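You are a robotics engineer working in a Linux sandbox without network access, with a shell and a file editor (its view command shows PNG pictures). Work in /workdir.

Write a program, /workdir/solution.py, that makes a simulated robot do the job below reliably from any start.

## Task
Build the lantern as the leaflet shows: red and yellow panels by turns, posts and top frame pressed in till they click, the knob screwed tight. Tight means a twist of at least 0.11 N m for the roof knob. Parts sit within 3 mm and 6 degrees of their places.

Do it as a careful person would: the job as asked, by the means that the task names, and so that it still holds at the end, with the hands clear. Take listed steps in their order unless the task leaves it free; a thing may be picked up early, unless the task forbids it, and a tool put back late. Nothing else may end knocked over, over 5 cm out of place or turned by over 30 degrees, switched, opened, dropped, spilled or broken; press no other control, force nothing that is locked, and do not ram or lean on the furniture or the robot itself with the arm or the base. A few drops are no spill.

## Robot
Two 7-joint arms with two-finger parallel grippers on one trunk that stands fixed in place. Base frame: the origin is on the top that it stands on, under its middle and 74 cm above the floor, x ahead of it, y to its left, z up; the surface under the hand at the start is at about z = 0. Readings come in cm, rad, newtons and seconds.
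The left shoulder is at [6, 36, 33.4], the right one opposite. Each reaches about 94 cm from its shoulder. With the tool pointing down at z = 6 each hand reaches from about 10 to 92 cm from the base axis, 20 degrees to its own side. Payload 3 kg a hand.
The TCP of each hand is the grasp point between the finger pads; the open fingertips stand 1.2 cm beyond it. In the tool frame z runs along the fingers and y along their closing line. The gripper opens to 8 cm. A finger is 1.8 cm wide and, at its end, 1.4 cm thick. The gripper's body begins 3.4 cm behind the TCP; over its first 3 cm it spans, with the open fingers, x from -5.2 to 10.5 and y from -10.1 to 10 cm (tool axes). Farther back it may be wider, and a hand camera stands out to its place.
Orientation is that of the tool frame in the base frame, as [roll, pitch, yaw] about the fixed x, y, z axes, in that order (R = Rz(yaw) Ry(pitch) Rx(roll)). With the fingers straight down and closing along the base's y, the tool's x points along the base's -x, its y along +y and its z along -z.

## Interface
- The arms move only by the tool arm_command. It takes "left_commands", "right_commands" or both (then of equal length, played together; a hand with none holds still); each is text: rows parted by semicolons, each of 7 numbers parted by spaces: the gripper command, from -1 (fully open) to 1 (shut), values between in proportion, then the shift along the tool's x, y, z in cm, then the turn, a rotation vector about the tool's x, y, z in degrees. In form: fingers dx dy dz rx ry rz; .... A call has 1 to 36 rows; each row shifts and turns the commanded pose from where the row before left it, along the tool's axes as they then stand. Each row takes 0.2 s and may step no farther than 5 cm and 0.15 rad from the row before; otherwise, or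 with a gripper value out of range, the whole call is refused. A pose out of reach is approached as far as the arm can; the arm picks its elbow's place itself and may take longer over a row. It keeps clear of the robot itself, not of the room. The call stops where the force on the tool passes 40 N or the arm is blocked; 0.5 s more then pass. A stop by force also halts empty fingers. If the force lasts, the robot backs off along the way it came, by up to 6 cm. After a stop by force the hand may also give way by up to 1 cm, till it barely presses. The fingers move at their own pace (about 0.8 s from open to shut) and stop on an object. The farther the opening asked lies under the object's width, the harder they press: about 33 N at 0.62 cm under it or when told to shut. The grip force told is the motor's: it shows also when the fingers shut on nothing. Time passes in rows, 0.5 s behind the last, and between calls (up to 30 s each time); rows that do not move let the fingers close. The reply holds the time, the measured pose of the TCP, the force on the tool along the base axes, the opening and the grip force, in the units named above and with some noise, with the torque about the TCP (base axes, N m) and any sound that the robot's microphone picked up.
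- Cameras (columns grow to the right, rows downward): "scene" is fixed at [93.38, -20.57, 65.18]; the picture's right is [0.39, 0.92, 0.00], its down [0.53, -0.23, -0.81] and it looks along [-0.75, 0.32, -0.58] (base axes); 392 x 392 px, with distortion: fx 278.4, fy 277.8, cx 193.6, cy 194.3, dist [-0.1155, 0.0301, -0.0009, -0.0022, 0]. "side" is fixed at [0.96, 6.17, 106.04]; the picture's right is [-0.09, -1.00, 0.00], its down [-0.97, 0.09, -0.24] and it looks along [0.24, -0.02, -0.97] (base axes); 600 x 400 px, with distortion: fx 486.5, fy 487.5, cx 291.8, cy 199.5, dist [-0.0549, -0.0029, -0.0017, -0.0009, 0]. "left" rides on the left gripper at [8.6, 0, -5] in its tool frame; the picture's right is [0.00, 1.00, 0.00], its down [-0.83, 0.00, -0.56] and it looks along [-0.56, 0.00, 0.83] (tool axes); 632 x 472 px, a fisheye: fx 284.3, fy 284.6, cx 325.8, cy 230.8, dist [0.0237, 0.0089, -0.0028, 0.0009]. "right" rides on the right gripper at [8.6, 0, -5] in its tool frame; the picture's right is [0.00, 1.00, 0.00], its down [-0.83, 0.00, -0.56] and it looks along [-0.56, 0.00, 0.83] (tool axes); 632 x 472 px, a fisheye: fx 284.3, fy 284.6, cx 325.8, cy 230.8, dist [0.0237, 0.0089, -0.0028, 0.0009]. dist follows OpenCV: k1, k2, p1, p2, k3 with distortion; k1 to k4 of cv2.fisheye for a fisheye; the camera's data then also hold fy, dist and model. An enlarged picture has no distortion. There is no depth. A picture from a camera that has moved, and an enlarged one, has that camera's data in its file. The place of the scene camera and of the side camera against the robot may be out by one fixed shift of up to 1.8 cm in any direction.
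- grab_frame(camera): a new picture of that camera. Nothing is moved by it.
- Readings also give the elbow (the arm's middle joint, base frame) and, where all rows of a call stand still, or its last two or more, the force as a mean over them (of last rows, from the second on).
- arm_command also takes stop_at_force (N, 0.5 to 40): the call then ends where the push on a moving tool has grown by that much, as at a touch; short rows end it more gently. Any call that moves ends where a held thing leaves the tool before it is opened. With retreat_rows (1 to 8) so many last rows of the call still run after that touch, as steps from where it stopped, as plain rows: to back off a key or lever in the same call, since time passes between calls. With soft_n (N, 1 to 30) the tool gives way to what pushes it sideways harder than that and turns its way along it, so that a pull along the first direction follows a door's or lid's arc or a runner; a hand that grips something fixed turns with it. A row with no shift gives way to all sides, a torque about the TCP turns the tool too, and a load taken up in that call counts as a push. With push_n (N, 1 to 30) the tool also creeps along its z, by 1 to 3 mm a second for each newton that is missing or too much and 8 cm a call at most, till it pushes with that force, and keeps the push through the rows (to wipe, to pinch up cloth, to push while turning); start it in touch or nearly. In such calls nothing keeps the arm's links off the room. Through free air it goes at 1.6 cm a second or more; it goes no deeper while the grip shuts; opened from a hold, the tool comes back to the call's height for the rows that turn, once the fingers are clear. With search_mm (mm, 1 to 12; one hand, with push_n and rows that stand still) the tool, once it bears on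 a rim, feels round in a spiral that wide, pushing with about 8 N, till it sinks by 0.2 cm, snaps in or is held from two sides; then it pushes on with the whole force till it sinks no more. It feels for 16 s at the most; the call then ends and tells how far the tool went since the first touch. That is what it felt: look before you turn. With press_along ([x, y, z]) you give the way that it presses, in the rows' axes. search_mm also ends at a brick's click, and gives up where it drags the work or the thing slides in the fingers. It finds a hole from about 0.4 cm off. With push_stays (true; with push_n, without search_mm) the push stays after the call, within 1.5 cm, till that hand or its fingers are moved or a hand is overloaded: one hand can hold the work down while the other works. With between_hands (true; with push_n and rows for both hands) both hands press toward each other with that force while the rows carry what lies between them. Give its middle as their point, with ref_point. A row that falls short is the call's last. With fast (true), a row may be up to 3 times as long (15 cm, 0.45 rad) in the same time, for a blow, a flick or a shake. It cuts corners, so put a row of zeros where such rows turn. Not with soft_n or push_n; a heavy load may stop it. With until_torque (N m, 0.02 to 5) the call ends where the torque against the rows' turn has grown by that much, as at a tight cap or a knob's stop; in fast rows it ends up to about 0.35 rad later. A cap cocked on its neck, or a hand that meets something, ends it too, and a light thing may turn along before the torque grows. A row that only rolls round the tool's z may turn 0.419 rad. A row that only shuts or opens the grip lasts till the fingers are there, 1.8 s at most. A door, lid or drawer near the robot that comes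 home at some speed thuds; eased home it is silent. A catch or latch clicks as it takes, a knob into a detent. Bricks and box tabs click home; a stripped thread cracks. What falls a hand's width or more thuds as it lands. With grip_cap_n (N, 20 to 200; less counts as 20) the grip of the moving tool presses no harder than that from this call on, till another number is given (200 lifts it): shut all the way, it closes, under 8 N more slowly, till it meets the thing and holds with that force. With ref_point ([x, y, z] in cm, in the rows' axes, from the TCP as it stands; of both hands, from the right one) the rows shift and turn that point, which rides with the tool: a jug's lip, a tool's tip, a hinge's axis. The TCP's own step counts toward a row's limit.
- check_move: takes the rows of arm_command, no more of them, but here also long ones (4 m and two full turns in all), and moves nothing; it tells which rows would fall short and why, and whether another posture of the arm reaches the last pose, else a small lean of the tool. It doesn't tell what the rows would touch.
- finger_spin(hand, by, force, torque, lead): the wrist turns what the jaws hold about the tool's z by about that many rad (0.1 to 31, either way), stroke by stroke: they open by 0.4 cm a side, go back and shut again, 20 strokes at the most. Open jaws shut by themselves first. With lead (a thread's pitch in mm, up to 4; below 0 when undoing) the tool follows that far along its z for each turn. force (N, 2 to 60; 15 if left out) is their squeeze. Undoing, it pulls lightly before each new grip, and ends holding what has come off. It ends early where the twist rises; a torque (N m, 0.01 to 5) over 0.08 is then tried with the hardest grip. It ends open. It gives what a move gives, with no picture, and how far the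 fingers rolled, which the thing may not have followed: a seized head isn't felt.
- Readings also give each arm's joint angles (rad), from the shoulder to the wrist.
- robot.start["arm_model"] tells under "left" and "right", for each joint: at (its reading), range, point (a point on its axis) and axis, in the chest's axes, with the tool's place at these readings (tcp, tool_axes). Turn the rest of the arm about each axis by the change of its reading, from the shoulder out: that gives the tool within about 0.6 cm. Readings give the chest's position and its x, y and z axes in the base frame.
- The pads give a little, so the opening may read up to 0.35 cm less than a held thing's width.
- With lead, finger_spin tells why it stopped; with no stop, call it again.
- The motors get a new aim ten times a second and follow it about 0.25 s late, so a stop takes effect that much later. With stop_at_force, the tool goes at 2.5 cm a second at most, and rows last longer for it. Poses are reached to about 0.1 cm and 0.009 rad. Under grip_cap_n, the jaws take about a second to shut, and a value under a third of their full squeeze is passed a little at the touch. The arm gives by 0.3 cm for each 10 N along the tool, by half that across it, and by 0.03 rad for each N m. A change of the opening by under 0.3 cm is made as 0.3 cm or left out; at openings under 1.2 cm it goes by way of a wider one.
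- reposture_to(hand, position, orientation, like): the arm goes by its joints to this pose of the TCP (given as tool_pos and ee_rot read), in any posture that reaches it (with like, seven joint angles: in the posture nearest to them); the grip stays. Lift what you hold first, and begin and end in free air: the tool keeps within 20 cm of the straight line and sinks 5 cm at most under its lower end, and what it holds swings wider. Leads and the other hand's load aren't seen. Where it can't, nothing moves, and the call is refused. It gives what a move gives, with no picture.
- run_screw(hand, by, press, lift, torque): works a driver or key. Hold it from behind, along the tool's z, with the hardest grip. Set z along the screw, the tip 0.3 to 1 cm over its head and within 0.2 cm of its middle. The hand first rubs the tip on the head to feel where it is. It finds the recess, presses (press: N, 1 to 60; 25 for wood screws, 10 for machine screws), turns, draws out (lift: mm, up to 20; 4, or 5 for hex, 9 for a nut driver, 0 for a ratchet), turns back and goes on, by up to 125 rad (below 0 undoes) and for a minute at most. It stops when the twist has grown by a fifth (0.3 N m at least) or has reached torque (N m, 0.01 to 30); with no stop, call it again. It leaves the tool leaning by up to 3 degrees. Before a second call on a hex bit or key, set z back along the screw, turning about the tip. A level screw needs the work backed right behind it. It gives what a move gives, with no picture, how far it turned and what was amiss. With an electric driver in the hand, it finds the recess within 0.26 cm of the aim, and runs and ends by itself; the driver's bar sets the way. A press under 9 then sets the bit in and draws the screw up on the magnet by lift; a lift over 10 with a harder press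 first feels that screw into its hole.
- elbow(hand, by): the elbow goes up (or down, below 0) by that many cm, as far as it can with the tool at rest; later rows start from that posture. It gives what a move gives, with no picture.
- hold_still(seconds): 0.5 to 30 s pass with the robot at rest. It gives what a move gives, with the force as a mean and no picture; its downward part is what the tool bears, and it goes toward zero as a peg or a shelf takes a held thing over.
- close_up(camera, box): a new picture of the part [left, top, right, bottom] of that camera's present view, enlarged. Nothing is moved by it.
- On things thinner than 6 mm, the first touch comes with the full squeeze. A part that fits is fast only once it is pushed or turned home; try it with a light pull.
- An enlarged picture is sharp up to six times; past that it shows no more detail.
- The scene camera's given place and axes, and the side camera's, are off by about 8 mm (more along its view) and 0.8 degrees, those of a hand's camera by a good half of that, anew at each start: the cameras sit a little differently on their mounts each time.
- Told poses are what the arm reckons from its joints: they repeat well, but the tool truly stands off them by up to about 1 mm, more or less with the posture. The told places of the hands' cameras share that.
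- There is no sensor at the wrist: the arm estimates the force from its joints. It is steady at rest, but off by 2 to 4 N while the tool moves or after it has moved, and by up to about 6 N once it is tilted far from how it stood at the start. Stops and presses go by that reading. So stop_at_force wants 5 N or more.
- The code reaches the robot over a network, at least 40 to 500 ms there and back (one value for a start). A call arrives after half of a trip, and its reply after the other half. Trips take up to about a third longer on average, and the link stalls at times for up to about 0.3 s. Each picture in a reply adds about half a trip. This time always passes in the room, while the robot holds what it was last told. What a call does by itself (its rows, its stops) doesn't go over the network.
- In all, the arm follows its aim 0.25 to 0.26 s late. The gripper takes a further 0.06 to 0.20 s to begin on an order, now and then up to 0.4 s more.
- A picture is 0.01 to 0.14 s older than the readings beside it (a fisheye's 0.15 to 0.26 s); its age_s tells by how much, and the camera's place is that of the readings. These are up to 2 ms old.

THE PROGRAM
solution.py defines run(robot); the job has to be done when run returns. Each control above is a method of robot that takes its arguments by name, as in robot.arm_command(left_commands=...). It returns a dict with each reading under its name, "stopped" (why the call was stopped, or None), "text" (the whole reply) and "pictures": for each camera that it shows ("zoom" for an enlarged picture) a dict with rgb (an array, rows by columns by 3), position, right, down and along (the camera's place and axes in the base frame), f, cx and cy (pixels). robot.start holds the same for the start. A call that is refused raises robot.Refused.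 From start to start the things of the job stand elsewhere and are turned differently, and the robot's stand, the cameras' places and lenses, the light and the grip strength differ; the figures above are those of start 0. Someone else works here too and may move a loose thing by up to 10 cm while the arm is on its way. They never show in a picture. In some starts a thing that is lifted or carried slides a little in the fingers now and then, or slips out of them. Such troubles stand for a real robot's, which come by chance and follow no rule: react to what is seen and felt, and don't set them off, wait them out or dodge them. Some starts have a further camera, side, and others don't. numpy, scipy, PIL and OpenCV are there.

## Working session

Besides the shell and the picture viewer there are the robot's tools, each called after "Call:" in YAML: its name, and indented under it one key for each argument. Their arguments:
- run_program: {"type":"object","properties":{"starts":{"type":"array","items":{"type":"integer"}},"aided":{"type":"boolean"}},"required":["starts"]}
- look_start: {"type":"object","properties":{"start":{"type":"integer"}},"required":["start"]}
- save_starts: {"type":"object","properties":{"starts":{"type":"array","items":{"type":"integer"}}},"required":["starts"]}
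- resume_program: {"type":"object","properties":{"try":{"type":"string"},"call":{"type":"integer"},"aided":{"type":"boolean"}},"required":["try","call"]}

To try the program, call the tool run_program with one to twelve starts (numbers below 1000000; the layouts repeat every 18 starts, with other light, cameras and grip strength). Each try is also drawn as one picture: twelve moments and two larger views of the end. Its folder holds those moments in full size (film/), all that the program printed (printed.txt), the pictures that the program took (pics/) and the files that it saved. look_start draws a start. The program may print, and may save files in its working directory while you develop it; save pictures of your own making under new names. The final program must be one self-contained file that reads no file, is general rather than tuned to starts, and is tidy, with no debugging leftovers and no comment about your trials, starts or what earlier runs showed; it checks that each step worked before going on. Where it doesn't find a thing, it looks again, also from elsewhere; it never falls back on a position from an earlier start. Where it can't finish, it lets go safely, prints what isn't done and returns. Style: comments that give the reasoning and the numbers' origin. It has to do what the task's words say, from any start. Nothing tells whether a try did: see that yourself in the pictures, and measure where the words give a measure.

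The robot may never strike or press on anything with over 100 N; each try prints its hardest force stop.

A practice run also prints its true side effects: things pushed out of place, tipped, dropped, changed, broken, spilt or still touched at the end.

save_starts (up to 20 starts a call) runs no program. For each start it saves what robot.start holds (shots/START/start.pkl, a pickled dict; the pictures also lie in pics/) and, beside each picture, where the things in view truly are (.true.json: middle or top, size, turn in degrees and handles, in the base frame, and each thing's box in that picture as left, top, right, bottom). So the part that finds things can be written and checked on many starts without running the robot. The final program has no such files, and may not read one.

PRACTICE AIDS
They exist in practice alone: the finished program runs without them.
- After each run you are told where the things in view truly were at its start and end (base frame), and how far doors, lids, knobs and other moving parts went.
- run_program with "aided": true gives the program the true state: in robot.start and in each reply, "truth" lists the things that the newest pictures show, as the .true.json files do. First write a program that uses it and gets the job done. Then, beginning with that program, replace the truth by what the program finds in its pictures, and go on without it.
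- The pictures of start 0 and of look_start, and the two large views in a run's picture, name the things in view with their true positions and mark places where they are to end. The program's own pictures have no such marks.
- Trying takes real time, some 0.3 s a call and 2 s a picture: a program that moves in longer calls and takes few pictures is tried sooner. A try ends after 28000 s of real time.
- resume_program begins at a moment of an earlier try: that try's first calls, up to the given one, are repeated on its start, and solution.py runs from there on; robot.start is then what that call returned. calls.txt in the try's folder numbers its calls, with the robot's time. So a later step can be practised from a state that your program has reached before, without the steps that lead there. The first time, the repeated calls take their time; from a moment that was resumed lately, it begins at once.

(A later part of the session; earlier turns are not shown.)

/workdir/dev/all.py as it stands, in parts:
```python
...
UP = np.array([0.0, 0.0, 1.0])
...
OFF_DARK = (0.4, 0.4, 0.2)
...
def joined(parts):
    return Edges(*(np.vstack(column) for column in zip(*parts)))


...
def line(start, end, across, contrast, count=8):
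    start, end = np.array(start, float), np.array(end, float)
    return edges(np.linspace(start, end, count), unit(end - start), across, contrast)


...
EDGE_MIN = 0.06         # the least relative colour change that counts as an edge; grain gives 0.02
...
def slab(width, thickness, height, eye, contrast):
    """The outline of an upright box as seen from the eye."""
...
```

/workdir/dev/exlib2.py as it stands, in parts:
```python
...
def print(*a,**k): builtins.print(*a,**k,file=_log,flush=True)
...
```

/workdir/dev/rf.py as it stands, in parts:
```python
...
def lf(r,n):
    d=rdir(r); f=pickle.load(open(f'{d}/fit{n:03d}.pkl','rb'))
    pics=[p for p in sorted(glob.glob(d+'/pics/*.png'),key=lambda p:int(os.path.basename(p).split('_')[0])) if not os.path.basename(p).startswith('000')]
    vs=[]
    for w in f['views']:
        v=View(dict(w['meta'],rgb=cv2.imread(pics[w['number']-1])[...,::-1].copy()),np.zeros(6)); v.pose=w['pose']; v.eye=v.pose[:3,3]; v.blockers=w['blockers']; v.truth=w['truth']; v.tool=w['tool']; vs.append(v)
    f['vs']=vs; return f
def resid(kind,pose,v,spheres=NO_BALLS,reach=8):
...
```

```bash
cd /workdir; cat > /tmp/t.py <<'E'
exec(open('/workdir/dev/rf.py').read())
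class Art(Panel):
    def __init__(s): pass
    def outline(s,eye):
        y=0.15*np.sign(eye[1]); c=(-0.8,-0.2,0)
        return joined([line([1.92*w,y,1.8],[1.92*w,y,10.4],[w,0,0],c,14) for w in (-1,1)]+[line([-1.6,y,z],[1.6,y,z],w*UP,c,8) for z,w in ((1.4,-1),(10.7,1))])
class Sil(Panel):
    def __init__(s,c): s.c=c
    def outline(s,eye): return slab(4.4,.3,11,eye,s.c)
for r,n,nm in [('023*',k,'') for k in (45,49,53,57,63,67)]+[('026_start16',41,''),('026_start16',44,'p'),('026_start16',45,'p')]:
    f=lf(r,n); v=f['vs'][0]; pose=f['prior'] if nm else f['pose']
    P,e,s,*_=resid(Art(),pose,v,f['spheres']); o=[]
    for m in (P[:,0]<-1.9,P[:,0]>1.9,P[:,2]<1.5,P[:,2]>10.6):
        o.append('%d %.2f %.2f'%(m.sum(),np.median(e[m]),np.median(s[m])) if m.any() else '-')
    o2=[]
    for c in ((-.3,.7,.3),OFF_DARK,(.2,.4,.4)):
        P,e,s,px,nn,sc=resid(Sil(c),pose,v,f['spheres'],4); o2.append('%.2f'%((s>EDGE_MIN)&(abs(e*sc)<(3.5 if nm else 1.5))).mean())
    print(n,f['kind'][:3],o,o2)
E
python3 /tmp/t.py
```

```text
45 red ['14 0.02 0.26', '14 0.02 0.31', '8 -0.06 0.22', '8 0.02 0.33'] ['0.63', '0.62', '0.63']
49 red ['14 0.02 0.36', '14 0.01 0.25', '8 -0.07 0.35', '8 0.02 0.35'] ['0.67', '0.64', '0.65']
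53 red ['14 0.02 0.34', '14 0.02 0.36', '8 -0.05 0.27', '8 0.01 0.39'] ['0.71', '0.79', '0.81']
57 yel ['14 0.02 0.59', '14 0.02 0.62', '8 -0.04 0.48', '8 0.02 0.62'] ['0.63', '0.59', '0.64']
63 yel ['14 0.01 0.56', '14 0.03 0.61', '8 -0.04 0.38', '8 0.02 0.62'] ['0.67', '0.64', '0.64']
67 yel ['14 0.02 0.65', '14 0.00 0.48', '8 -0.06 0.34', '8 0.01 0.63'] ['0.67', '0.63', '0.65']
41 red ['14 0.01 0.25', '14 0.02 0.32', '8 -0.07 0.23', '8 0.02 0.33'] ['0.67', '0.64', '0.64']
44 red ['14 0.01 0.30', '14 -0.04 0.33', '8 0.01 0.50', '8 -0.07 0.34'] ['0.18', '0.40', '0.25']
45 red ['14 0.01 0.34', '14 -0.05 0.35', '8 0.01 0.48', '8 -0.06 0.35'] ['0.21', '0.27', '0.21']
```

```bash
cd /workdir; wc -l src/*; ls dev runs | head -100; cat src/1_geometry.py 2>/dev/null || cat src/1_*
```

```text
   37 src/0_dev.txt
  121 src/1_geometry.py
  248 src/2_vision.py
  276 src/3_kinds.py
  210 src/4_finding.py
  244 src/5_arm.py
  287 src/6_planner.py
  493 src/7_job.py
 1916 total
dev:
all.py
build.py
cal.pkl
collect.py
exlib.py
exlib2.py
geo.py
kin.py
lg.py
lg.sh
m1.py
m2.py
m3.py
m4.py
m5.py
m6.py
m7.py
m8.py
m9.py
mont.py
mount0r.npy
mount16l.npy
mount16r.npy
probe1.txt
rf.py
stops.pkl
t1.py
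t2.py
t3.py
t4.py
t5.py
t6.py
t7.py
t8.py
t9.py
truth.pkl
truth.py
v1.py
v2.py
v3.py
worlds.pkl

runs:
002_start0
003_start0
004_start16
005_start16
006_start9
007_start4
008_start18
008_start19
008_start20
008_start21
008_start22
008_start23
008_start24
008_start25
008_start26
009_start27
009_start28
009_start29
009_start30
009_start31
009_start32
009_start33
009_start34
009_start35
010_start16
011_start16
012_start16
013_start16
014_start16
015_start16
016_start16
017_start16
018_start16
019_start16
020_start16
021_start16
022_start16
023_start16
024_start16
025_start16
026_start0
026_start16
027_start0
028_start0
"""Builds the hexagonal lantern in the leaflet's order.

    holder, candle, six posts, three red panels, three yellow panels, top frame, roof, knob

Every part goes through the same cycle: find it, measure it from close by, choose an arm and a grip
that suit both the pick and the place, measure it again in the fingers, lower it by feel and check
that it sits. A part that no single grip can bring home is first set down where a better grip is
possible. All seeing is done with the two hand cameras, which are calibrated on the lantern's base.

Lengths are in cm, angles in degrees unless said otherwise, and poses are 4 x 4 matrices.
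"""
import heapq
import itertools
from collections import namedtuple

import cv2
import numpy as np
from scipy.optimize import least_squares
from scipy.spatial.distance import cdist
from scipy.spatial.transform import Rotation

RANDOM = np.random.default_rng(0)
UP = np.array([0.0, 0.0, 1.0])
inverse = np.linalg.inv


# ------------------------------------------------------------------------------------------------
# Poses
# ------------------------------------------------------------------------------------------------

def shift(x=0.0, y=0.0, z=0.0):
    pose = np.eye(4)
    pose[:3, 3] = x, y, z
    return pose


def turn(axis, degrees):
    """A turn about the axis "x", "y" or "z"."""
    i, j = {"x": (1, 2), "y": (2, 0), "z": (0, 1)}[axis]
    cos, sin = np.cos(np.radians(degrees)), np.sin(np.radians(degrees))
    pose = np.eye(4)
    pose[i, i], pose[i, j], pose[j, i], pose[j, j] = cos, -sin, sin, cos
    return pose


def apply(pose, points):
    """Points carried by one pose, or by each of a stack of poses."""
    return points @ np.swapaxes(pose[..., :3, :3], -1, -2) + pose[..., None, :3, 3]


def nudged(pose, step):
    """The pose shifted by step[:3] and turned about its own origin by step[3:] (rad), both in the
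    outer frame's axes. A stack of steps gives a stack of poses."""
    step = np.asarray(step, float)
    out = np.broadcast_to(pose, step.shape[:-1] + (4, 4)).copy()
    out[..., :3, :3] = Rotation.from_rotvec(step[..., 3:]).as_matrix() @ pose[:3, :3]
    out[..., :3, 3] += step[..., :3]
    return out


def step_between(start, end):
    """The step with which `nudged` turns one pose into the other."""
    rotation = Rotation.from_matrix(end[:3, :3] @ start[:3, :3].T)
    return np.r_[end[:3, 3] - start[:3, 3], rotation.as_rotvec()]


def subdivided(poses, distance, degrees):
    """The poses with so many put in between that no step is longer than the limits."""
    out = [poses[0]]
    for start, end in zip(poses, poses[1:]):
        step = step_between(start, end)
        count = 1 + int(max(length(step[:3]) / distance, np.degrees(length(step[3:])) / degrees))
        out += list(nudged(start, np.outer(np.arange(1, count + 1) / count, step)))
    return np.array(out)


def spread(across, up, tilt, yaw):
    """Standard deviations of a step: horizontal and vertical in cm, tilt and yaw in degrees."""
    return np.r_[across, across, up, np.radians([tilt, tilt, yaw])]


def length(vectors):
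    return np.linalg.norm(vectors, axis=-1)


def unit(vectors):
    return vectors / (length(vectors)[..., None] + 1e-12)


def angle_between(a, b):
    return np.degrees(np.arccos(np.clip(unit(a) @ unit(b), -1, 1)))


def heading(vector):
    return np.degrees(np.arctan2(vector[1], vector[0]))


def wrapped(degrees, period=360):
    return (degrees + period / 2) % period - period / 2


def circle(radius, height, count, phase=0.0):
    angles = np.radians(phase + np.arange(count) * 360 / count)
    return np.c_[radius * np.cos(angles), radius * np.sin(angles), np.full(count, float(height))]


def lattice(xs, ys, zs):
    return np.array(list(itertools.product(xs, ys, zs)), float)


def balls(points, radius):
    """Spheres as rows of x, y, z, radius. Obstacles and things that block a view are made of them."""
    return np.c_[points, np.full(len(points), radius)]


def moved_balls(pose, spheres):
    return np.c_[apply(pose, spheres[:, :3]), spheres[:, 3]]


NO_BALLS = np.zeros((0, 4))
```

```bash
cd /workdir; cat src/2_* src/3_*
```

```text
# ------------------------------------------------------------------------------------------------
# Pictures, and fitting a part's edges to them
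# ------------------------------------------------------------------------------------------------

class View:
    """One picture of a hand camera, whole (fisheye) or enlarged (pinhole)."""

    def __init__(self, picture, mount):
        self.picture = picture
        # The blur takes out the grain; the offset keeps colour ratios sane in black places.
        self.rgb = cv2.GaussianBlur(picture["rgb"].astype(np.float32), (0, 0), 1.0) + 4
        axes = np.array([picture["right"], picture["down"], picture["along"]]).T
        self.told = shift(*picture["position"])
        self.told[:3, :3] = Rotation.from_matrix(axes).as_matrix()
        self.blockers = NO_BALLS        # parts of the robot that stand in the picture
        self.remount(mount)

    def remount(self, mount):
        """`mount` is the step from the told to the true camera pose, in the camera's own axes."""
        self.pose = self.told @ nudged(np.eye(4), mount)
        self.eye = self.pose[:3, 3]

    def pixels(self, local):
        """Where points given in the camera's frame show in the picture."""
        p = self.picture
        if p.get("model") == "fisheye":
            off_axis = np.hypot(local[..., 0], local[..., 1]) + 1e-9
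            theta = np.arctan2(off_axis, local[..., 2])
            scale = theta * np.polyval([*p["dist"][::-1], 1], theta ** 2) / off_axis
        else:
            scale = 1 / np.maximum(local[..., 2], 1e-3)
        return np.stack([p["cx"] + p["f"] * local[..., 0] * scale,
                         p["cy"] + p.get("fy", p["f"]) * local[..., 1] * scale], -1)

    def project(self, points):
        return self.pixels((points - self.eye) @ self.pose[:3, :3])

    def inside(self, pixels, border=4):
        size = np.array(self.rgb.shape[1::-1])
        return np.all((pixels > border) & (pixels < size - border), axis=-1)

    def usable(self, pixels):
        """Leaves out a whole picture's black corners and the palm, which fills it from row 410 on."""
        if self.picture.get("model") != "fisheye":
            return self.inside(pixels)
        centre = self.picture["cx"], self.picture["cy"]
        return self.inside(pixels) & (length(pixels - centre) < 300) & (pixels[..., 1] < 410)


def sample(image, pixels):
    """Interpolated values at a 2-D array of pixels. OpenCV takes at most 32767 rows at a time."""
    return np.concatenate([cv2.remap(image, part, None, cv2.INTER_LINEAR, borderMode=cv2.BORDER_REPLICATE)
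                           for part in np.array_split(pixels.astype(np.float32), 1 + len(pixels) // 30000)])


def hidden(eye, points, spheres):
    """Which points lie behind one of the spheres, as seen from the eye."""
    rays, centres = points - eye, spheres[:, :3] - eye
    along = unit(rays) @ centres.T
    missed_by = (centres ** 2).sum(1) - along ** 2
    in_front = (along > 0) & (along < length(rays)[:, None] - spheres[:, 3])
    return (in_front & (missed_by < spheres[:, 3] ** 2)).any(1)


# Points on a model's edges, the edge's direction there, the way across it, and the weights of
# red, green and blue whose sum rises that way.
Edges = namedtuple("Edges", "points along across contrast")

# Weights for the contrasts that occur. Each uses the colour that the inner side lacks the most.
OFF_GOLD = (-0.5, -0.5, 1.0)
OFF_RED = (-1.0, 1.0, 0.0)          # also off the red-brown wood
OFF_WARM = (-1.0, 0.0, 1.0)
OFF_DARK = (0.4, 0.4, 0.2)
ONTO_RED = (1.0, -1.0, 0.0)


def edges(points, along, across, contrast):
    return Edges(points, *(np.broadcast_to(np.asarray(v, float), points.shape)
                           for v in (along, across, contrast)))


def joined(parts):
    return Edges(*(np.vstack(column) for column in zip(*parts)))


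def chosen(parts, keep):
    return Edges(*(column[keep] for column in parts))


def moved_edges(pose, parts):
    axes = pose[:3, :3].T
    return Edges(apply(pose, parts.points), parts.along @ axes, parts.across @ axes, parts.contrast)


def ring(radius, height, contrast, count=16):
    out = circle(1, 0, count)
    return edges(circle(radius, height, count), np.cross(UP, out), out, contrast)


def line(start, end, across, contrast, count=8):
    start, end = np.array(start, float), np.array(end, float)
    return edges(np.linspace(start, end, count), unit(end - start), across, contrast)


def sixfold(*parts):
    return joined([moved_edges(turn("z", 60 * k), part) for k in range(6) for part in parts])


def silhouette(profile, eye, contrast, hexagon=False):
    """The outline of a turned solid, or of a hexagonal one with corners on its x axis, as seen from
    the eye. The profile lists (radius, height) from the bottom up."""
    radii, heights = np.array(profile, float).T
    if hexagon:
        parts = [sixfold(line([0.95 * r, 0.0866 * r, h], [0.55 * r, 0.7794 * r, h], UP, contrast))
                 for r, h in profile]
    else:
        parts = [ring(r, h, contrast, int(np.clip(24 * r, 12, 60))) for r, h in profile if r > 0.1]
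        for (r0, h0), (r1, h1) in zip(profile, profile[1:]):
            # A cone's two outline generators are where a plane through the eye touches it.
            cosine = (r0 + (r1 - r0) * (eye[2] - h0) / (h1 - h0)) / (length(eye[:2]) + 1e-9)
            for side in (-1, 1) if abs(cosine) < 1 and h1 - h0 > 0.2 else ():
                around = heading(eye) + side * np.degrees(np.arccos(cosine))
                low, high = circle(r0, h0, 1, around)[0], circle(r1, h1, 1, around)[0]
                parts.append(line(0.9 * low + 0.1 * high, 0.1 * low + 0.9 * high, UP, contrast,
                                  int(np.clip(3 * (h1 - h0), 3, 24))))
    points, along, _, weights = joined(parts)
    sight = unit(points - eye)
    across = unit(np.cross(along, sight))
    depths = np.sinh(np.linspace(-6, 6, 161)) * 0.05      # dense near the edge, out to 10 cm

    def strikes(side):
        ray = (points + side * across)[:, None] + sight[:, None] * depths[:, None]
        radius = length(ray[..., :2])
        if hexagon:
            radius = (ray @ circle(1 / 0.866, 0, 6, 30).T).max(-1)
        return (radius < np.interp(ray[..., 2], heights, radii, left=-1, right=-1)).any(1)

    # A candidate is on the outline if a ray just to one side strikes the solid and the other misses.
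    ahead, behind = strikes(0.03), strikes(-0.03)
    return chosen(Edges(points, along, across * np.where(ahead, -1, 1)[:, None], weights), ahead != behind)


# step: the fitted parameters; doubt: their standard deviations; share: the part of the visible
# model edges that the pictures confirm; count: how many edge points do so.
Fit = namedtuple("Fit", "step doubt share count")

EDGE_MIN = 0.06         # the least relative colour change that counts as an edge; grain gives 0.02
EDGE_NOISE = 3.0        # px; well above the scatter, as model errors are shared by many points


def edge_responses(view, pixels, normals, contrast, reach, signed):
    """How strongly each edge shows at offsets of -reach ... reach px along its normal."""
    offsets = np.arange(-reach - 1.5, reach + 1.51, 0.5)
    track = pixels[:, None] + offsets[:, None] * normals[:, None]
    beside = (normals[:, ::-1] * [-1, 1])[:, None]
    colours = sum(sample(view.rgb, track + k * beside) for k in (-2, 0, 2))
    # Dividing by the local mean makes the response independent of the light, while a step in it
    # stays symmetric, so that its middle is the edge.
    mean = cv2.blur(colours, (25, 1), borderType=cv2.BORDER_REPLICATE)[:, 3:-3]
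    change = ((colours[:, 6:] - colours[:, :-6]) / mean * contrast[:, None]).sum(2)
    return change if signed else np.abs(change)


def best_basin(votes, slopes):
    """The parameters, in sigmas, that put the most edge points on their votes. A population narrows
    in from coarse to fine; half of its steps slide a single edge far while the others stay put."""
    count, rows, centre = slopes.shape[1], np.arange(len(votes)), votes.shape[1] // 2
    slides = unit(slopes @ inverse(np.eye(count) + slopes.T @ slopes))
    elite = np.zeros((1, count))
    for scatter in 1.3 * 0.6 ** np.arange(12):
        slack = 2 * int(max(1.0, 0.3 * scatter * np.median(length(slopes)))) + 1
        widened = cv2.blur(cv2.dilate(votes, np.ones((1, slack))), (slack, 1))
        steps = np.vstack([scatter * RANDOM.normal(size=(600, count)),
                           1.3 * RANDOM.normal(size=(600, 1)) * RANDOM.choice(slides, 600)])
        tries = np.vstack([elite, RANDOM.choice(elite, len(steps)) + steps])
        columns = np.clip(np.rint(2 * tries @ slopes.T).astype(int) + centre, 0, 2 * centre)
        elite = tries[np.argsort(0.004 * (tries ** 2).sum(1) - widened[rows, columns].mean(1))[:20]]
    return elite[0]


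def fit_edges(kind, views, placing, sigma, spheres=NO_BALLS):
    """Fits the parameters of `placing(step, view)`, the kind's pose in the view's camera frame.

    `sigma` tells how far each parameter may be off. A random search over that range finds the
    basin, so that no edge is taken for its neighbour; Gauss-Newton rounds then finish."""
    count = len(sigma)

    def measure(scaled, reach):
        """Per edge point: its responses, and how far (px) one sigma of each parameter moves it."""
        responses, slopes = [], []
        for view in views:
            local = placing(scaled * sigma, view)
            model = kind.outline(inverse(local)[:3, 3])
            seen = view.inside(view.pixels(apply(local, model.points)))
            seen &= ~hidden(view.eye, apply(view.pose @ local, model.points), np.vstack([spheres, view.blockers]))
            if not seen.any():
                continue
            points, along, across, contrast = chosen(model, seen)
            pixels, ahead, outside = (view.pixels(apply(local, points + 0.01 * d))
                                      for d in (0, along, across))
            normals = unit((ahead - pixels)[:, ::-1] * [1, -1])
            normals *= np.sign(((outside - pixels) * normals).sum(1))[:, None]
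            probes = np.array([placing((scaled + 0.01 * e) * sigma, view) for e in np.eye(count)])
            slopes.append(((view.pixels(apply(probes, points)) - pixels) * normals).sum(2).T / 0.01)
            responses.append(edge_responses(view, pixels, normals, contrast, reach, kind.signed))
        return (np.vstack(responses), np.vstack(slopes)) if slopes else (None, None)

    scaled, reach = np.zeros(count), 90
    failure = Fit(scaled, sigma, 0.0, 0)
    responses, slopes = measure(scaled, reach)
    if responses is None:
        return failure
    scaled = best_basin(np.clip(responses / (4 * EDGE_MIN) - 0.2, 0, 1).astype(np.float32), slopes)
    for reach in (8, 5, 4, 3):
        responses, slopes = measure(scaled, reach)
        if responses is None:
            return failure
        offsets = np.arange(-reach, reach + 0.1, 0.5)
        peak = 1 + np.argmax((responses * np.exp(-0.5 * (offsets / reach) ** 2))[:, 1:-1], 1)
        before, top, after = (responses[np.arange(len(peak)), peak + k] for k in (-1, 0, 1))
        found = offsets[peak] + 0.5 * np.clip((before - after) / (2 * (before - 2 * top + after) - 1e-9), -1, 1)
        change = np.zeros(count)
        for _ in range(6):
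            error = found - slopes @ change
            weight = (top > EDGE_MIN) / (1 + (error / (0.25 * reach)) ** 2) / EDGE_NOISE ** 2
            normal = slopes.T @ (weight[:, None] * slopes) + np.eye(count)
            change = np.linalg.solve(normal, slopes.T @ (weight * found) - scaled)
        scaled = scaled + change
    good = (top > EDGE_MIN) & (np.abs(error) < 1.5)
    return Fit(scaled * sigma, np.sqrt(np.diag(inverse(normal))) * sigma, good.mean(), int(good.sum()))


def fit_pose(kind, pose, views, sigma, spheres=NO_BALLS):
    """The kind's pose near the given one that fits the views best, and the fit itself. The axes of
    `sigma` are level and turned with the part. An arm's true place is off by up to 0.1 cm with its
    posture, so each further view may shift by that much."""
    level = turn("z", heading(pose[:3, 0]))

    def stepped(step):
        return level @ nudged(level.T @ pose, step[:6])

    def placing(step, view):
        shifts = np.r_[0, 0, 0, step[6:]].reshape(-1, 3)
        return inverse(view.pose) @ shift(*shifts[views.index(view)]) @ stepped(step)

    fit = fit_edges(kind, views, placing, np.r_[sigma, np.full(3 * len(views) - 3, 0.1)], spheres)
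    return stepped(fit.step), fit

# ------------------------------------------------------------------------------------------------
# The things on the table. All sizes were measured in enlarged pictures. Each thing's frame has its
# origin in the middle of its foot, z up, and x through a corner or along the width.
# ------------------------------------------------------------------------------------------------

def slab(width, thickness, height, eye, contrast):
    """The outline of an upright box as seen from the eye."""
    half = np.array([width, thickness, height]) / 2
    middle, axes, parts = half * UP, np.eye(3), []
    for i, j, k in ((0, 1, 2), (1, 2, 0), (2, 0, 1)):
        for a, b in itertools.product((-1, 1), repeat=2):
            if (a * (eye - middle)[j] > half[j]) != (b * (eye - middle)[k] > half[k]):
                edge = middle + (a * axes[j] + b * axes[k]) * half
                outward = unit(np.cross(axes[i], edge - eye))
                outward *= np.sign(outward @ (edge - middle))
                end = axes[i] * max(0.3 * half[i], half[i] - 0.2)
                parts.append(line(edge - end, edge + end, outward, contrast, 8 + int(2 * half[i])))
    return joined(parts)


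def band(radius, low, high, eye, contrast):
    """The two borders of a painted band round a cylinder, on the side that faces the eye."""
    facing = circle(1, 0, 24) @ unit(eye * [1, 1, 0]) > 0.4
    return joined([chosen(ring(radius, height, contrast, 24)._replace(across=np.tile(way * UP, (24, 1))), facing)
                   for height, way in ((low, -1), (high, 1))])


def discs(radii, height, size):
    """Rings of spheres that fill a flat round body."""
    return np.vstack([balls(circle(r, height, max(1, int(4.5 * r / size))), size) for r in radii])


def column(radius, low, high):
    return balls(lattice([0], [0], np.linspace(low, high, 2 + int((high - low) / radius))), radius)


def rectangle(half_x, half_y, height, count):
    run = np.linspace(-1, 1, count)
    return np.vstack([lattice(run * half_x, [-half_y, half_y], [height]),
                      lattice([-half_x, half_x], run * half_y, [height])])


def lying(axis_height, slope=0.0):
    """The rest pose of a round part on its side, its foot's middle at the given height."""
    return shift(0, 0, axis_height) @ turn("y", 90 + slope)


def upside_down(height):
    return shift(0, 0, height) @ turn("y", 180)


STANDING = np.eye(4)
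ALL_ROUND = tuple(range(0, 360, 15))

# A place to take a part: a frame on it with y along the closing line, the part's width there, the
# turns of that frame about the part's axis that are as good, and how much the grip is disliked.
Grip = namedtuple("Grip", "frame width spins cost")

# How a part goes home: how far it sinks from the first touch, the height above its seat from which
# it is aimed, the push (N), and whether it clicks.
Fitting = namedtuple("Fitting", "depth hover force clicks")


def grips(heights, width, spins=ALL_ROUND, cost=0.0):
    """The first height is the best; the others keep the hand farther from what is below."""
    return [Grip(shift(0, 0, height), width, spins, cost + 0.5 * k) for k, height in enumerate(heights)]


class Kind:
    """marks: (colour, +1 or -1, points) where a colour should or should not show.
    colours: all that it shows, so that no other thing is found in it.
    rests: the poses in which it can lie on a flat top. period: its symmetry about z (0: round).
    twins: turns that leave its colours where they are, so that only its edges tell them apart."""
    colours = ("red", "brown", "gold", "amber", "straw")
    rests, twins = (STANDING,), ()
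    period = 0
    signed = True       # whether its edges have a known bright side

    def outline(self, eye):
        raise NotImplementedError


class Tray(Kind):
    name, period = "tray", 180
    half, floor = (14.0, 14.25), 0.6
    marks = [("blue", 1, np.vstack([rectangle(13.5, 13.75, 0.9, 7), rectangle(11.5, 11.75, 0.6, 4)])),
             ("blue", -1, rectangle(14.7, 14.95, 0.9, 7))]
    spheres = balls(rectangle(13.8, 14.05, 1.15, 41), 0.4)


class Leaflet(Kind):
    """The board leans back at 57 degrees. Its frame lies under its top edge, x toward its back."""
    name, period = "leaflet", 360
    board = shift(-17.2) @ turn("y", -57)
    marks = [("pale", 1, apply(board, np.vstack([lattice([0.8, 30.7], np.linspace(-20, 20, 7), [0]),
                                                 lattice(np.linspace(3, 28, 5), [-20.3, 20.3], [0])]))),
             ("pale", -1, apply(board, np.vstack([lattice([-1.2], np.linspace(-20, 20, 9), [0]),
                                                  lattice([1, 4, 7], [-23, 23], [0])])))]
    spheres = balls(np.vstack([apply(board, lattice(np.linspace(1, 30.5, 15), np.linspace(-20, 20, 19), [-0.8])),
                               lattice(np.arange(-15, 2, 2.2), np.linspace(-20, 20, 19), [-1.0])]), 1.5)


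class Base(Kind):
    name, period, colours = "base", 60, ("brown", "amber")
    top = 2.4
    marks = [("brown", 1, np.vstack([circle(3.8, 2.4, 6), circle(7.2, 2.2, 6), circle(6.2, 2.2, 6, 30)])),
             ("brown", -1, np.vstack([circle(9.6, 0.6, 6), circle(8.4, 0.6, 6, 30)])),
             ("blue", -1, circle(3.2, 2.4, 6, 30))]
    spheres = discs([3.5, 5.4, 7.0], 1.2, 1.15)
    # The dark insides of the holes and slots begin below the 0.15 cm chamfers.
    openings = sixfold(moved_edges(shift(6), ring(0.41, 2.25, OFF_DARK, 12)),
                       *(moved_edges(turn("z", 30), line([5.196 + 0.18 * side, -1.9, 2.25],
                                                         [5.196 + 0.18 * side, 1.9, 2.25],
                                                         [side, 0, 0], OFF_DARK, 7)) for side in (-1, 1)))

    def outline(self, eye):
        return joined([self.openings, silhouette([(8.5, 0), (8.5, 1.1), (7.85, 1.11), (7.85, 2.3)], eye, OFF_WARM,
                                                 hexagon=True)])


class Holder(Kind):
    name, rests, twins = "candle holder", (STANDING, lying(2.25)), (upside_down(2.8),)
    marks = [("gold", 1, np.vstack([circle(1.9, 2.5, 8), circle(1.9, 0.3, 8)])),
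             ("gold", -1, np.vstack([circle(3.4, 1.4, 10)]))]
    spheres = np.vstack([discs([1.55], z, 0.7) for z in (0.7, 1.4, 2.1)])
    grips, fitting = grips([2.7, 3.1, 1.4, 0.1], 4.5), Fitting(1.2, 3.0, 20, False)

    def outline(self, eye):
        outside = silhouette([(2.15, 0), (2.25, 0.1), (2.25, 2.8)], eye, OFF_GOLD)
        return joined([outside, ring(1.89, 2.7, OFF_DARK, 30)]) if eye[2] > 4 else outside


class Candle(Kind):
    name, rests, signed = "candle", (STANDING, lying(1.8)), False
    # The body hardly differs from the table in colour, so the small flame has to give it away.
    marks = [("amber", 1, lattice([0], [0], [5.5, 5.9])),
             ("amber", -1, np.vstack([circle(1.4, 5.0, 8), circle(1.2, 1.0, 4)]))]
    spheres = np.vstack([discs([1.1], z, 0.7) for z in (0.7, 1.8, 3.0, 4.1)] + [column(0.45, 5.2, 6.6)])
    grips, fitting = grips([4.2, 4.7], 3.6), Fitting(2.5, 4.5, 20, False)

    def outline(self, eye):
        return silhouette([(1.7, 0), (1.8, 0.1), (1.8, 5.0)], eye, (-0.4, 0.2, 1.2))


class Post(Kind):
    name, rests, twins = "post", (STANDING, lying(0.6)), (upside_down(12.4),)
    marks = [("red", 1, lattice([0], [0], np.linspace(2.6, 9.6, 8))),
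             ("red", -1, np.vstack([circle(1.3, z, 4) for z in (3, 6, 9)])),
             ("red", -1, lattice([0], [0], [0.3, 11.9]))]
    spheres = np.vstack([column(0.6, 1.8, 10.6), column(0.4, 0.4, 1.0), column(0.3, 11.4, 11.8)])
    grips, fitting = grips([10.0, 10.6], 1.2), Fitting(1.2, 3.0, 22, True)      # it snaps at 13 to 15 N

    def outline(self, eye):
        whole = silhouette([(0.6, 1.2), (0.6, 11.2), (0.3, 11.21), (0.3, 11.85), (0.15, 12.1)], eye, OFF_RED)
        return joined([whole._replace(contrast=np.where(whole.points[:, 2:] > 11.205, OFF_GOLD, OFF_RED)),
                       band(0.62, 1.75, 2.1, eye, ONTO_RED), band(0.62, 10.25, 10.6, eye, ONTO_RED)])


class Panel(Kind):
    period = 180
    rests, twins = (STANDING, lying(0.15) @ turn("z", 90)), (upside_down(12.1),)
    spheres = balls(lattice(np.linspace(-1.85, 1.85, 6), [0], np.linspace(0.35, 10.65, 15)), 0.35)
    # Only a grip on its faces fits between the posts. It is aimed from above their tops.
    grips = grips([9.7, 10.3], 0.3, (0, 180)) + grips([10.3, 11.0], 4.4, (90, 270), 2.0)
    fitting = Fitting(1.2, 13.5, 12, False)

    def __init__(self, name, colour):
        self.name = name
        self.marks = [(colour, 1, lattice([-1.4, 1.4], [0], np.linspace(2.2, 9.9, 6))),
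                      (colour, -1, np.vstack([lattice([-2.6, 2.6], [0], [3, 6, 9]),
                                              lattice([-1, 1], [0], [0.6, 11.5])]))]

    def outline(self, eye):
        off_rim = (-0.3, 0.7, 0.3)      # the rim is dark brown
        if abs(eye[1]) > 1.5:
            return slab(4.4, 0.3, 11.0, eye, off_rim)
        # Held by its faces, it shows the camera only the near side of its rim.
        x = 2.2 * np.sign(eye[0])
        return joined([part for way in (-1, 1) for part in (
            line([x, 0.15 * way, 0.3], [x, 0.15 * way, 10.7], [0, way, 0], off_rim, 18),
            line([x, -0.05, 5.5 + 5.5 * way], [x, 0.05, 5.5 + 5.5 * way], way * UP, off_rim, 10))])


class Frame(Kind):
    name, period, colours = "top frame", 60, ("brown", "gold", "amber")
    marks = [("brown", 1, np.vstack([circle(6.9, 0.8, 6), circle(5.5, 0.8, 6, 30)])),
             ("brown", -1, np.vstack([circle(8.6, 0.6, 6), circle(7.6, 0.6, 6, 30)])),
             ("brown", -1, circle(3.1, 0.7, 6, 30))]
    spheres = np.vstack([balls(sixfold(*(line([r, 0, 0.6], [r * 0.58, r * 0.72, 0.6], UP, UP, 6) for r in (5.7, 6.9)),
                                       line([1.6, 0, 0.6], [4.8, 0, 0.6], UP, UP, 4)).points, 0.6),
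                         column(1.1, 1.1, 2.2), column(0.3, 3.4, 6.5)])
    grips, fitting = grips([3.7], 2.2), Fitting(1.0, 3.0, 35, True)
    holes = sixfold(moved_edges(shift(6), ring(0.35, 1.2, OFF_DARK, 12)))

    def outline(self, eye):
        return joined([self.holes, silhouette([(7.6, 0), (7.6, 1.2)], eye, OFF_WARM, hexagon=True),
                       silhouette([(0.3, 3.6), (0.3, 6.8)], eye, OFF_GOLD)])


class Roof(Kind):
    name = "roof"
    marks = [("red", 1, np.vstack([circle(7.4, 0.6, 10), circle(4.0, 1.5, 6)])),
             ("red", -1, circle(9.6, 0.3, 12)),
             ("gold", 1, circle(0.9, 4.6, 4))]
    spheres = np.vstack([discs([r], z, size) for r, z, size in
                         ((8.0, 0.3, 0.5), (7.0, 0.2, 0.6), (5.8, 0.3, 0.7), (4.4, 0.6, 0.9), (2.6, 1.0, 1.3),
                          (0.8, 2.6, 0.7), (0.8, 3.9, 0.7))])
    grips, fitting = grips([4.75], 3.0), Fitting(3.0, 7.0, 15, False)

    def outline(self, eye):
        return joined([silhouette([(8.6, 0), (8.6, 0.35)], eye, OFF_WARM), ring(0.35, 4.6, OFF_DARK, 16),
                       silhouette([(1.5, 3.2), (1.5, 4.6)], eye, (0.3, -1.0, 0.6))])      # gold on red


class Knob(Kind):
    name, rests = "knob", (STANDING, lying(1.28))
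    profile = [(0.86, 0), (1.28, 0.3), (1.28, 1.6), (0.5, 2.33), (0.75, 2.75), (0.63, 3.23), (0.02, 3.8)]
    marks = [("gold", 1, np.vstack([circle(0.9, 0.5, 4), circle(0.9, 1.4, 4, 45), lattice([0], [0], [2.4, 2.8, 3.2])])),
             ("gold", -1, np.vstack([circle(2.1, 1.0, 6), circle(1.4, 3.0, 6), lattice([0], [0], [-0.8, 4.4])]))]
    spheres = np.vstack([discs([0.68], z, 0.6) for z in (0.6, 1.3)] + [column(0.7, 2.4, 3.0)])
    # A lying knob can also be taken from foot to tip, where its sides can't be reached.
    grips = grips([1.45, 1.9], 2.55) + [Grip(shift(0, 0, 1.9) @ turn("y", -90) @ turn("z", yaw), 3.8, (0,), 3.0)
                                        for yaw in (-90, 90)]
    fitting = Fitting(0.36, 2.5, 6, False)

    def outline(self, eye):
        return silhouette(self.profile, eye, OFF_GOLD)


TRAY, LEAFLET, BASE, HOLDER, CANDLE, POST = Tray(), Leaflet(), Base(), Holder(), Candle(), Post()
RED, YELLOW = Panel("red panel", "red"), Panel("yellow panel", "straw")
FRAME, ROOF, KNOB = Frame(), Roof(), Knob()

# The parts in the leaflet's order, with their seats on the base. The knob's is where its thread starts.
HOLES = [turn("z", 60 * k) @ shift(6, 0, 1.2) for k in range(6)]
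SLOTS = [turn("z", 30 + 60 * k) @ shift(5.196, 0, 1.2) @ turn("z", 90) for k in range(6)]
STEPS = [(HOLDER, [shift(0, 0, 1.2)]), (CANDLE, [shift(0, 0, 1.5)]), (POST, HOLES), (RED, SLOTS[0::2]),
         (YELLOW, SLOTS[1::2]), (FRAME, [shift(0, 0, 12.4)]), (ROOF, [shift(0, 0, 13.6)]),
         (KNOB, [shift(0, 0, 18.84)])]


class Upper(Kind):
    """A part whose foot is hidden up to some height."""

    def __init__(self, kind, height):
        self.kind, self.height, self.name, self.signed = kind, height, kind.name, kind.signed

    def outline(self, eye):
        whole = self.kind.outline(eye)
        return chosen(whole, whole.points[:, 2] >= self.height)


class Lantern(Kind):
    """The lantern as far as it is built; its parts are (kind, seat) pairs, the base first."""
    name, period = "lantern", 60

    def __init__(self, parts=((BASE, STANDING),)):
        self.parts = parts
        self.spheres = np.vstack([moved_balls(seat, kind.spheres) for kind, seat in parts])
        self.colours = {colour for kind, _ in parts for colour in kind.colours}
        # Seen from above, the highest of the wide parts hides all under it.
        top, seat = [part for part in parts if part[0] in (BASE, FRAME, ROOF)][-1]
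        self.marks = [(colour, sign, apply(seat, points)) for colour, sign, points in top.marks]
        self.shown = [(top, seat)]
        if top is BASE:
            # Against the red panels, only the posts' tops stand out.
            post = Upper(POST, 9.0) if parts[-1][0] in (RED, YELLOW) else POST
            self.shown += [(post, seat) for kind, seat in parts if kind is POST]

    def has(self, kind, seat):
        return any(other is kind and length(place[:3, 3] - seat[:3, 3]) < 1 for other, place in self.parts)

    def outline(self, eye):
        return joined([moved_edges(seat, kind.outline(apply(inverse(seat), eye[None])[0]))
                       for kind, seat in self.shown])
```

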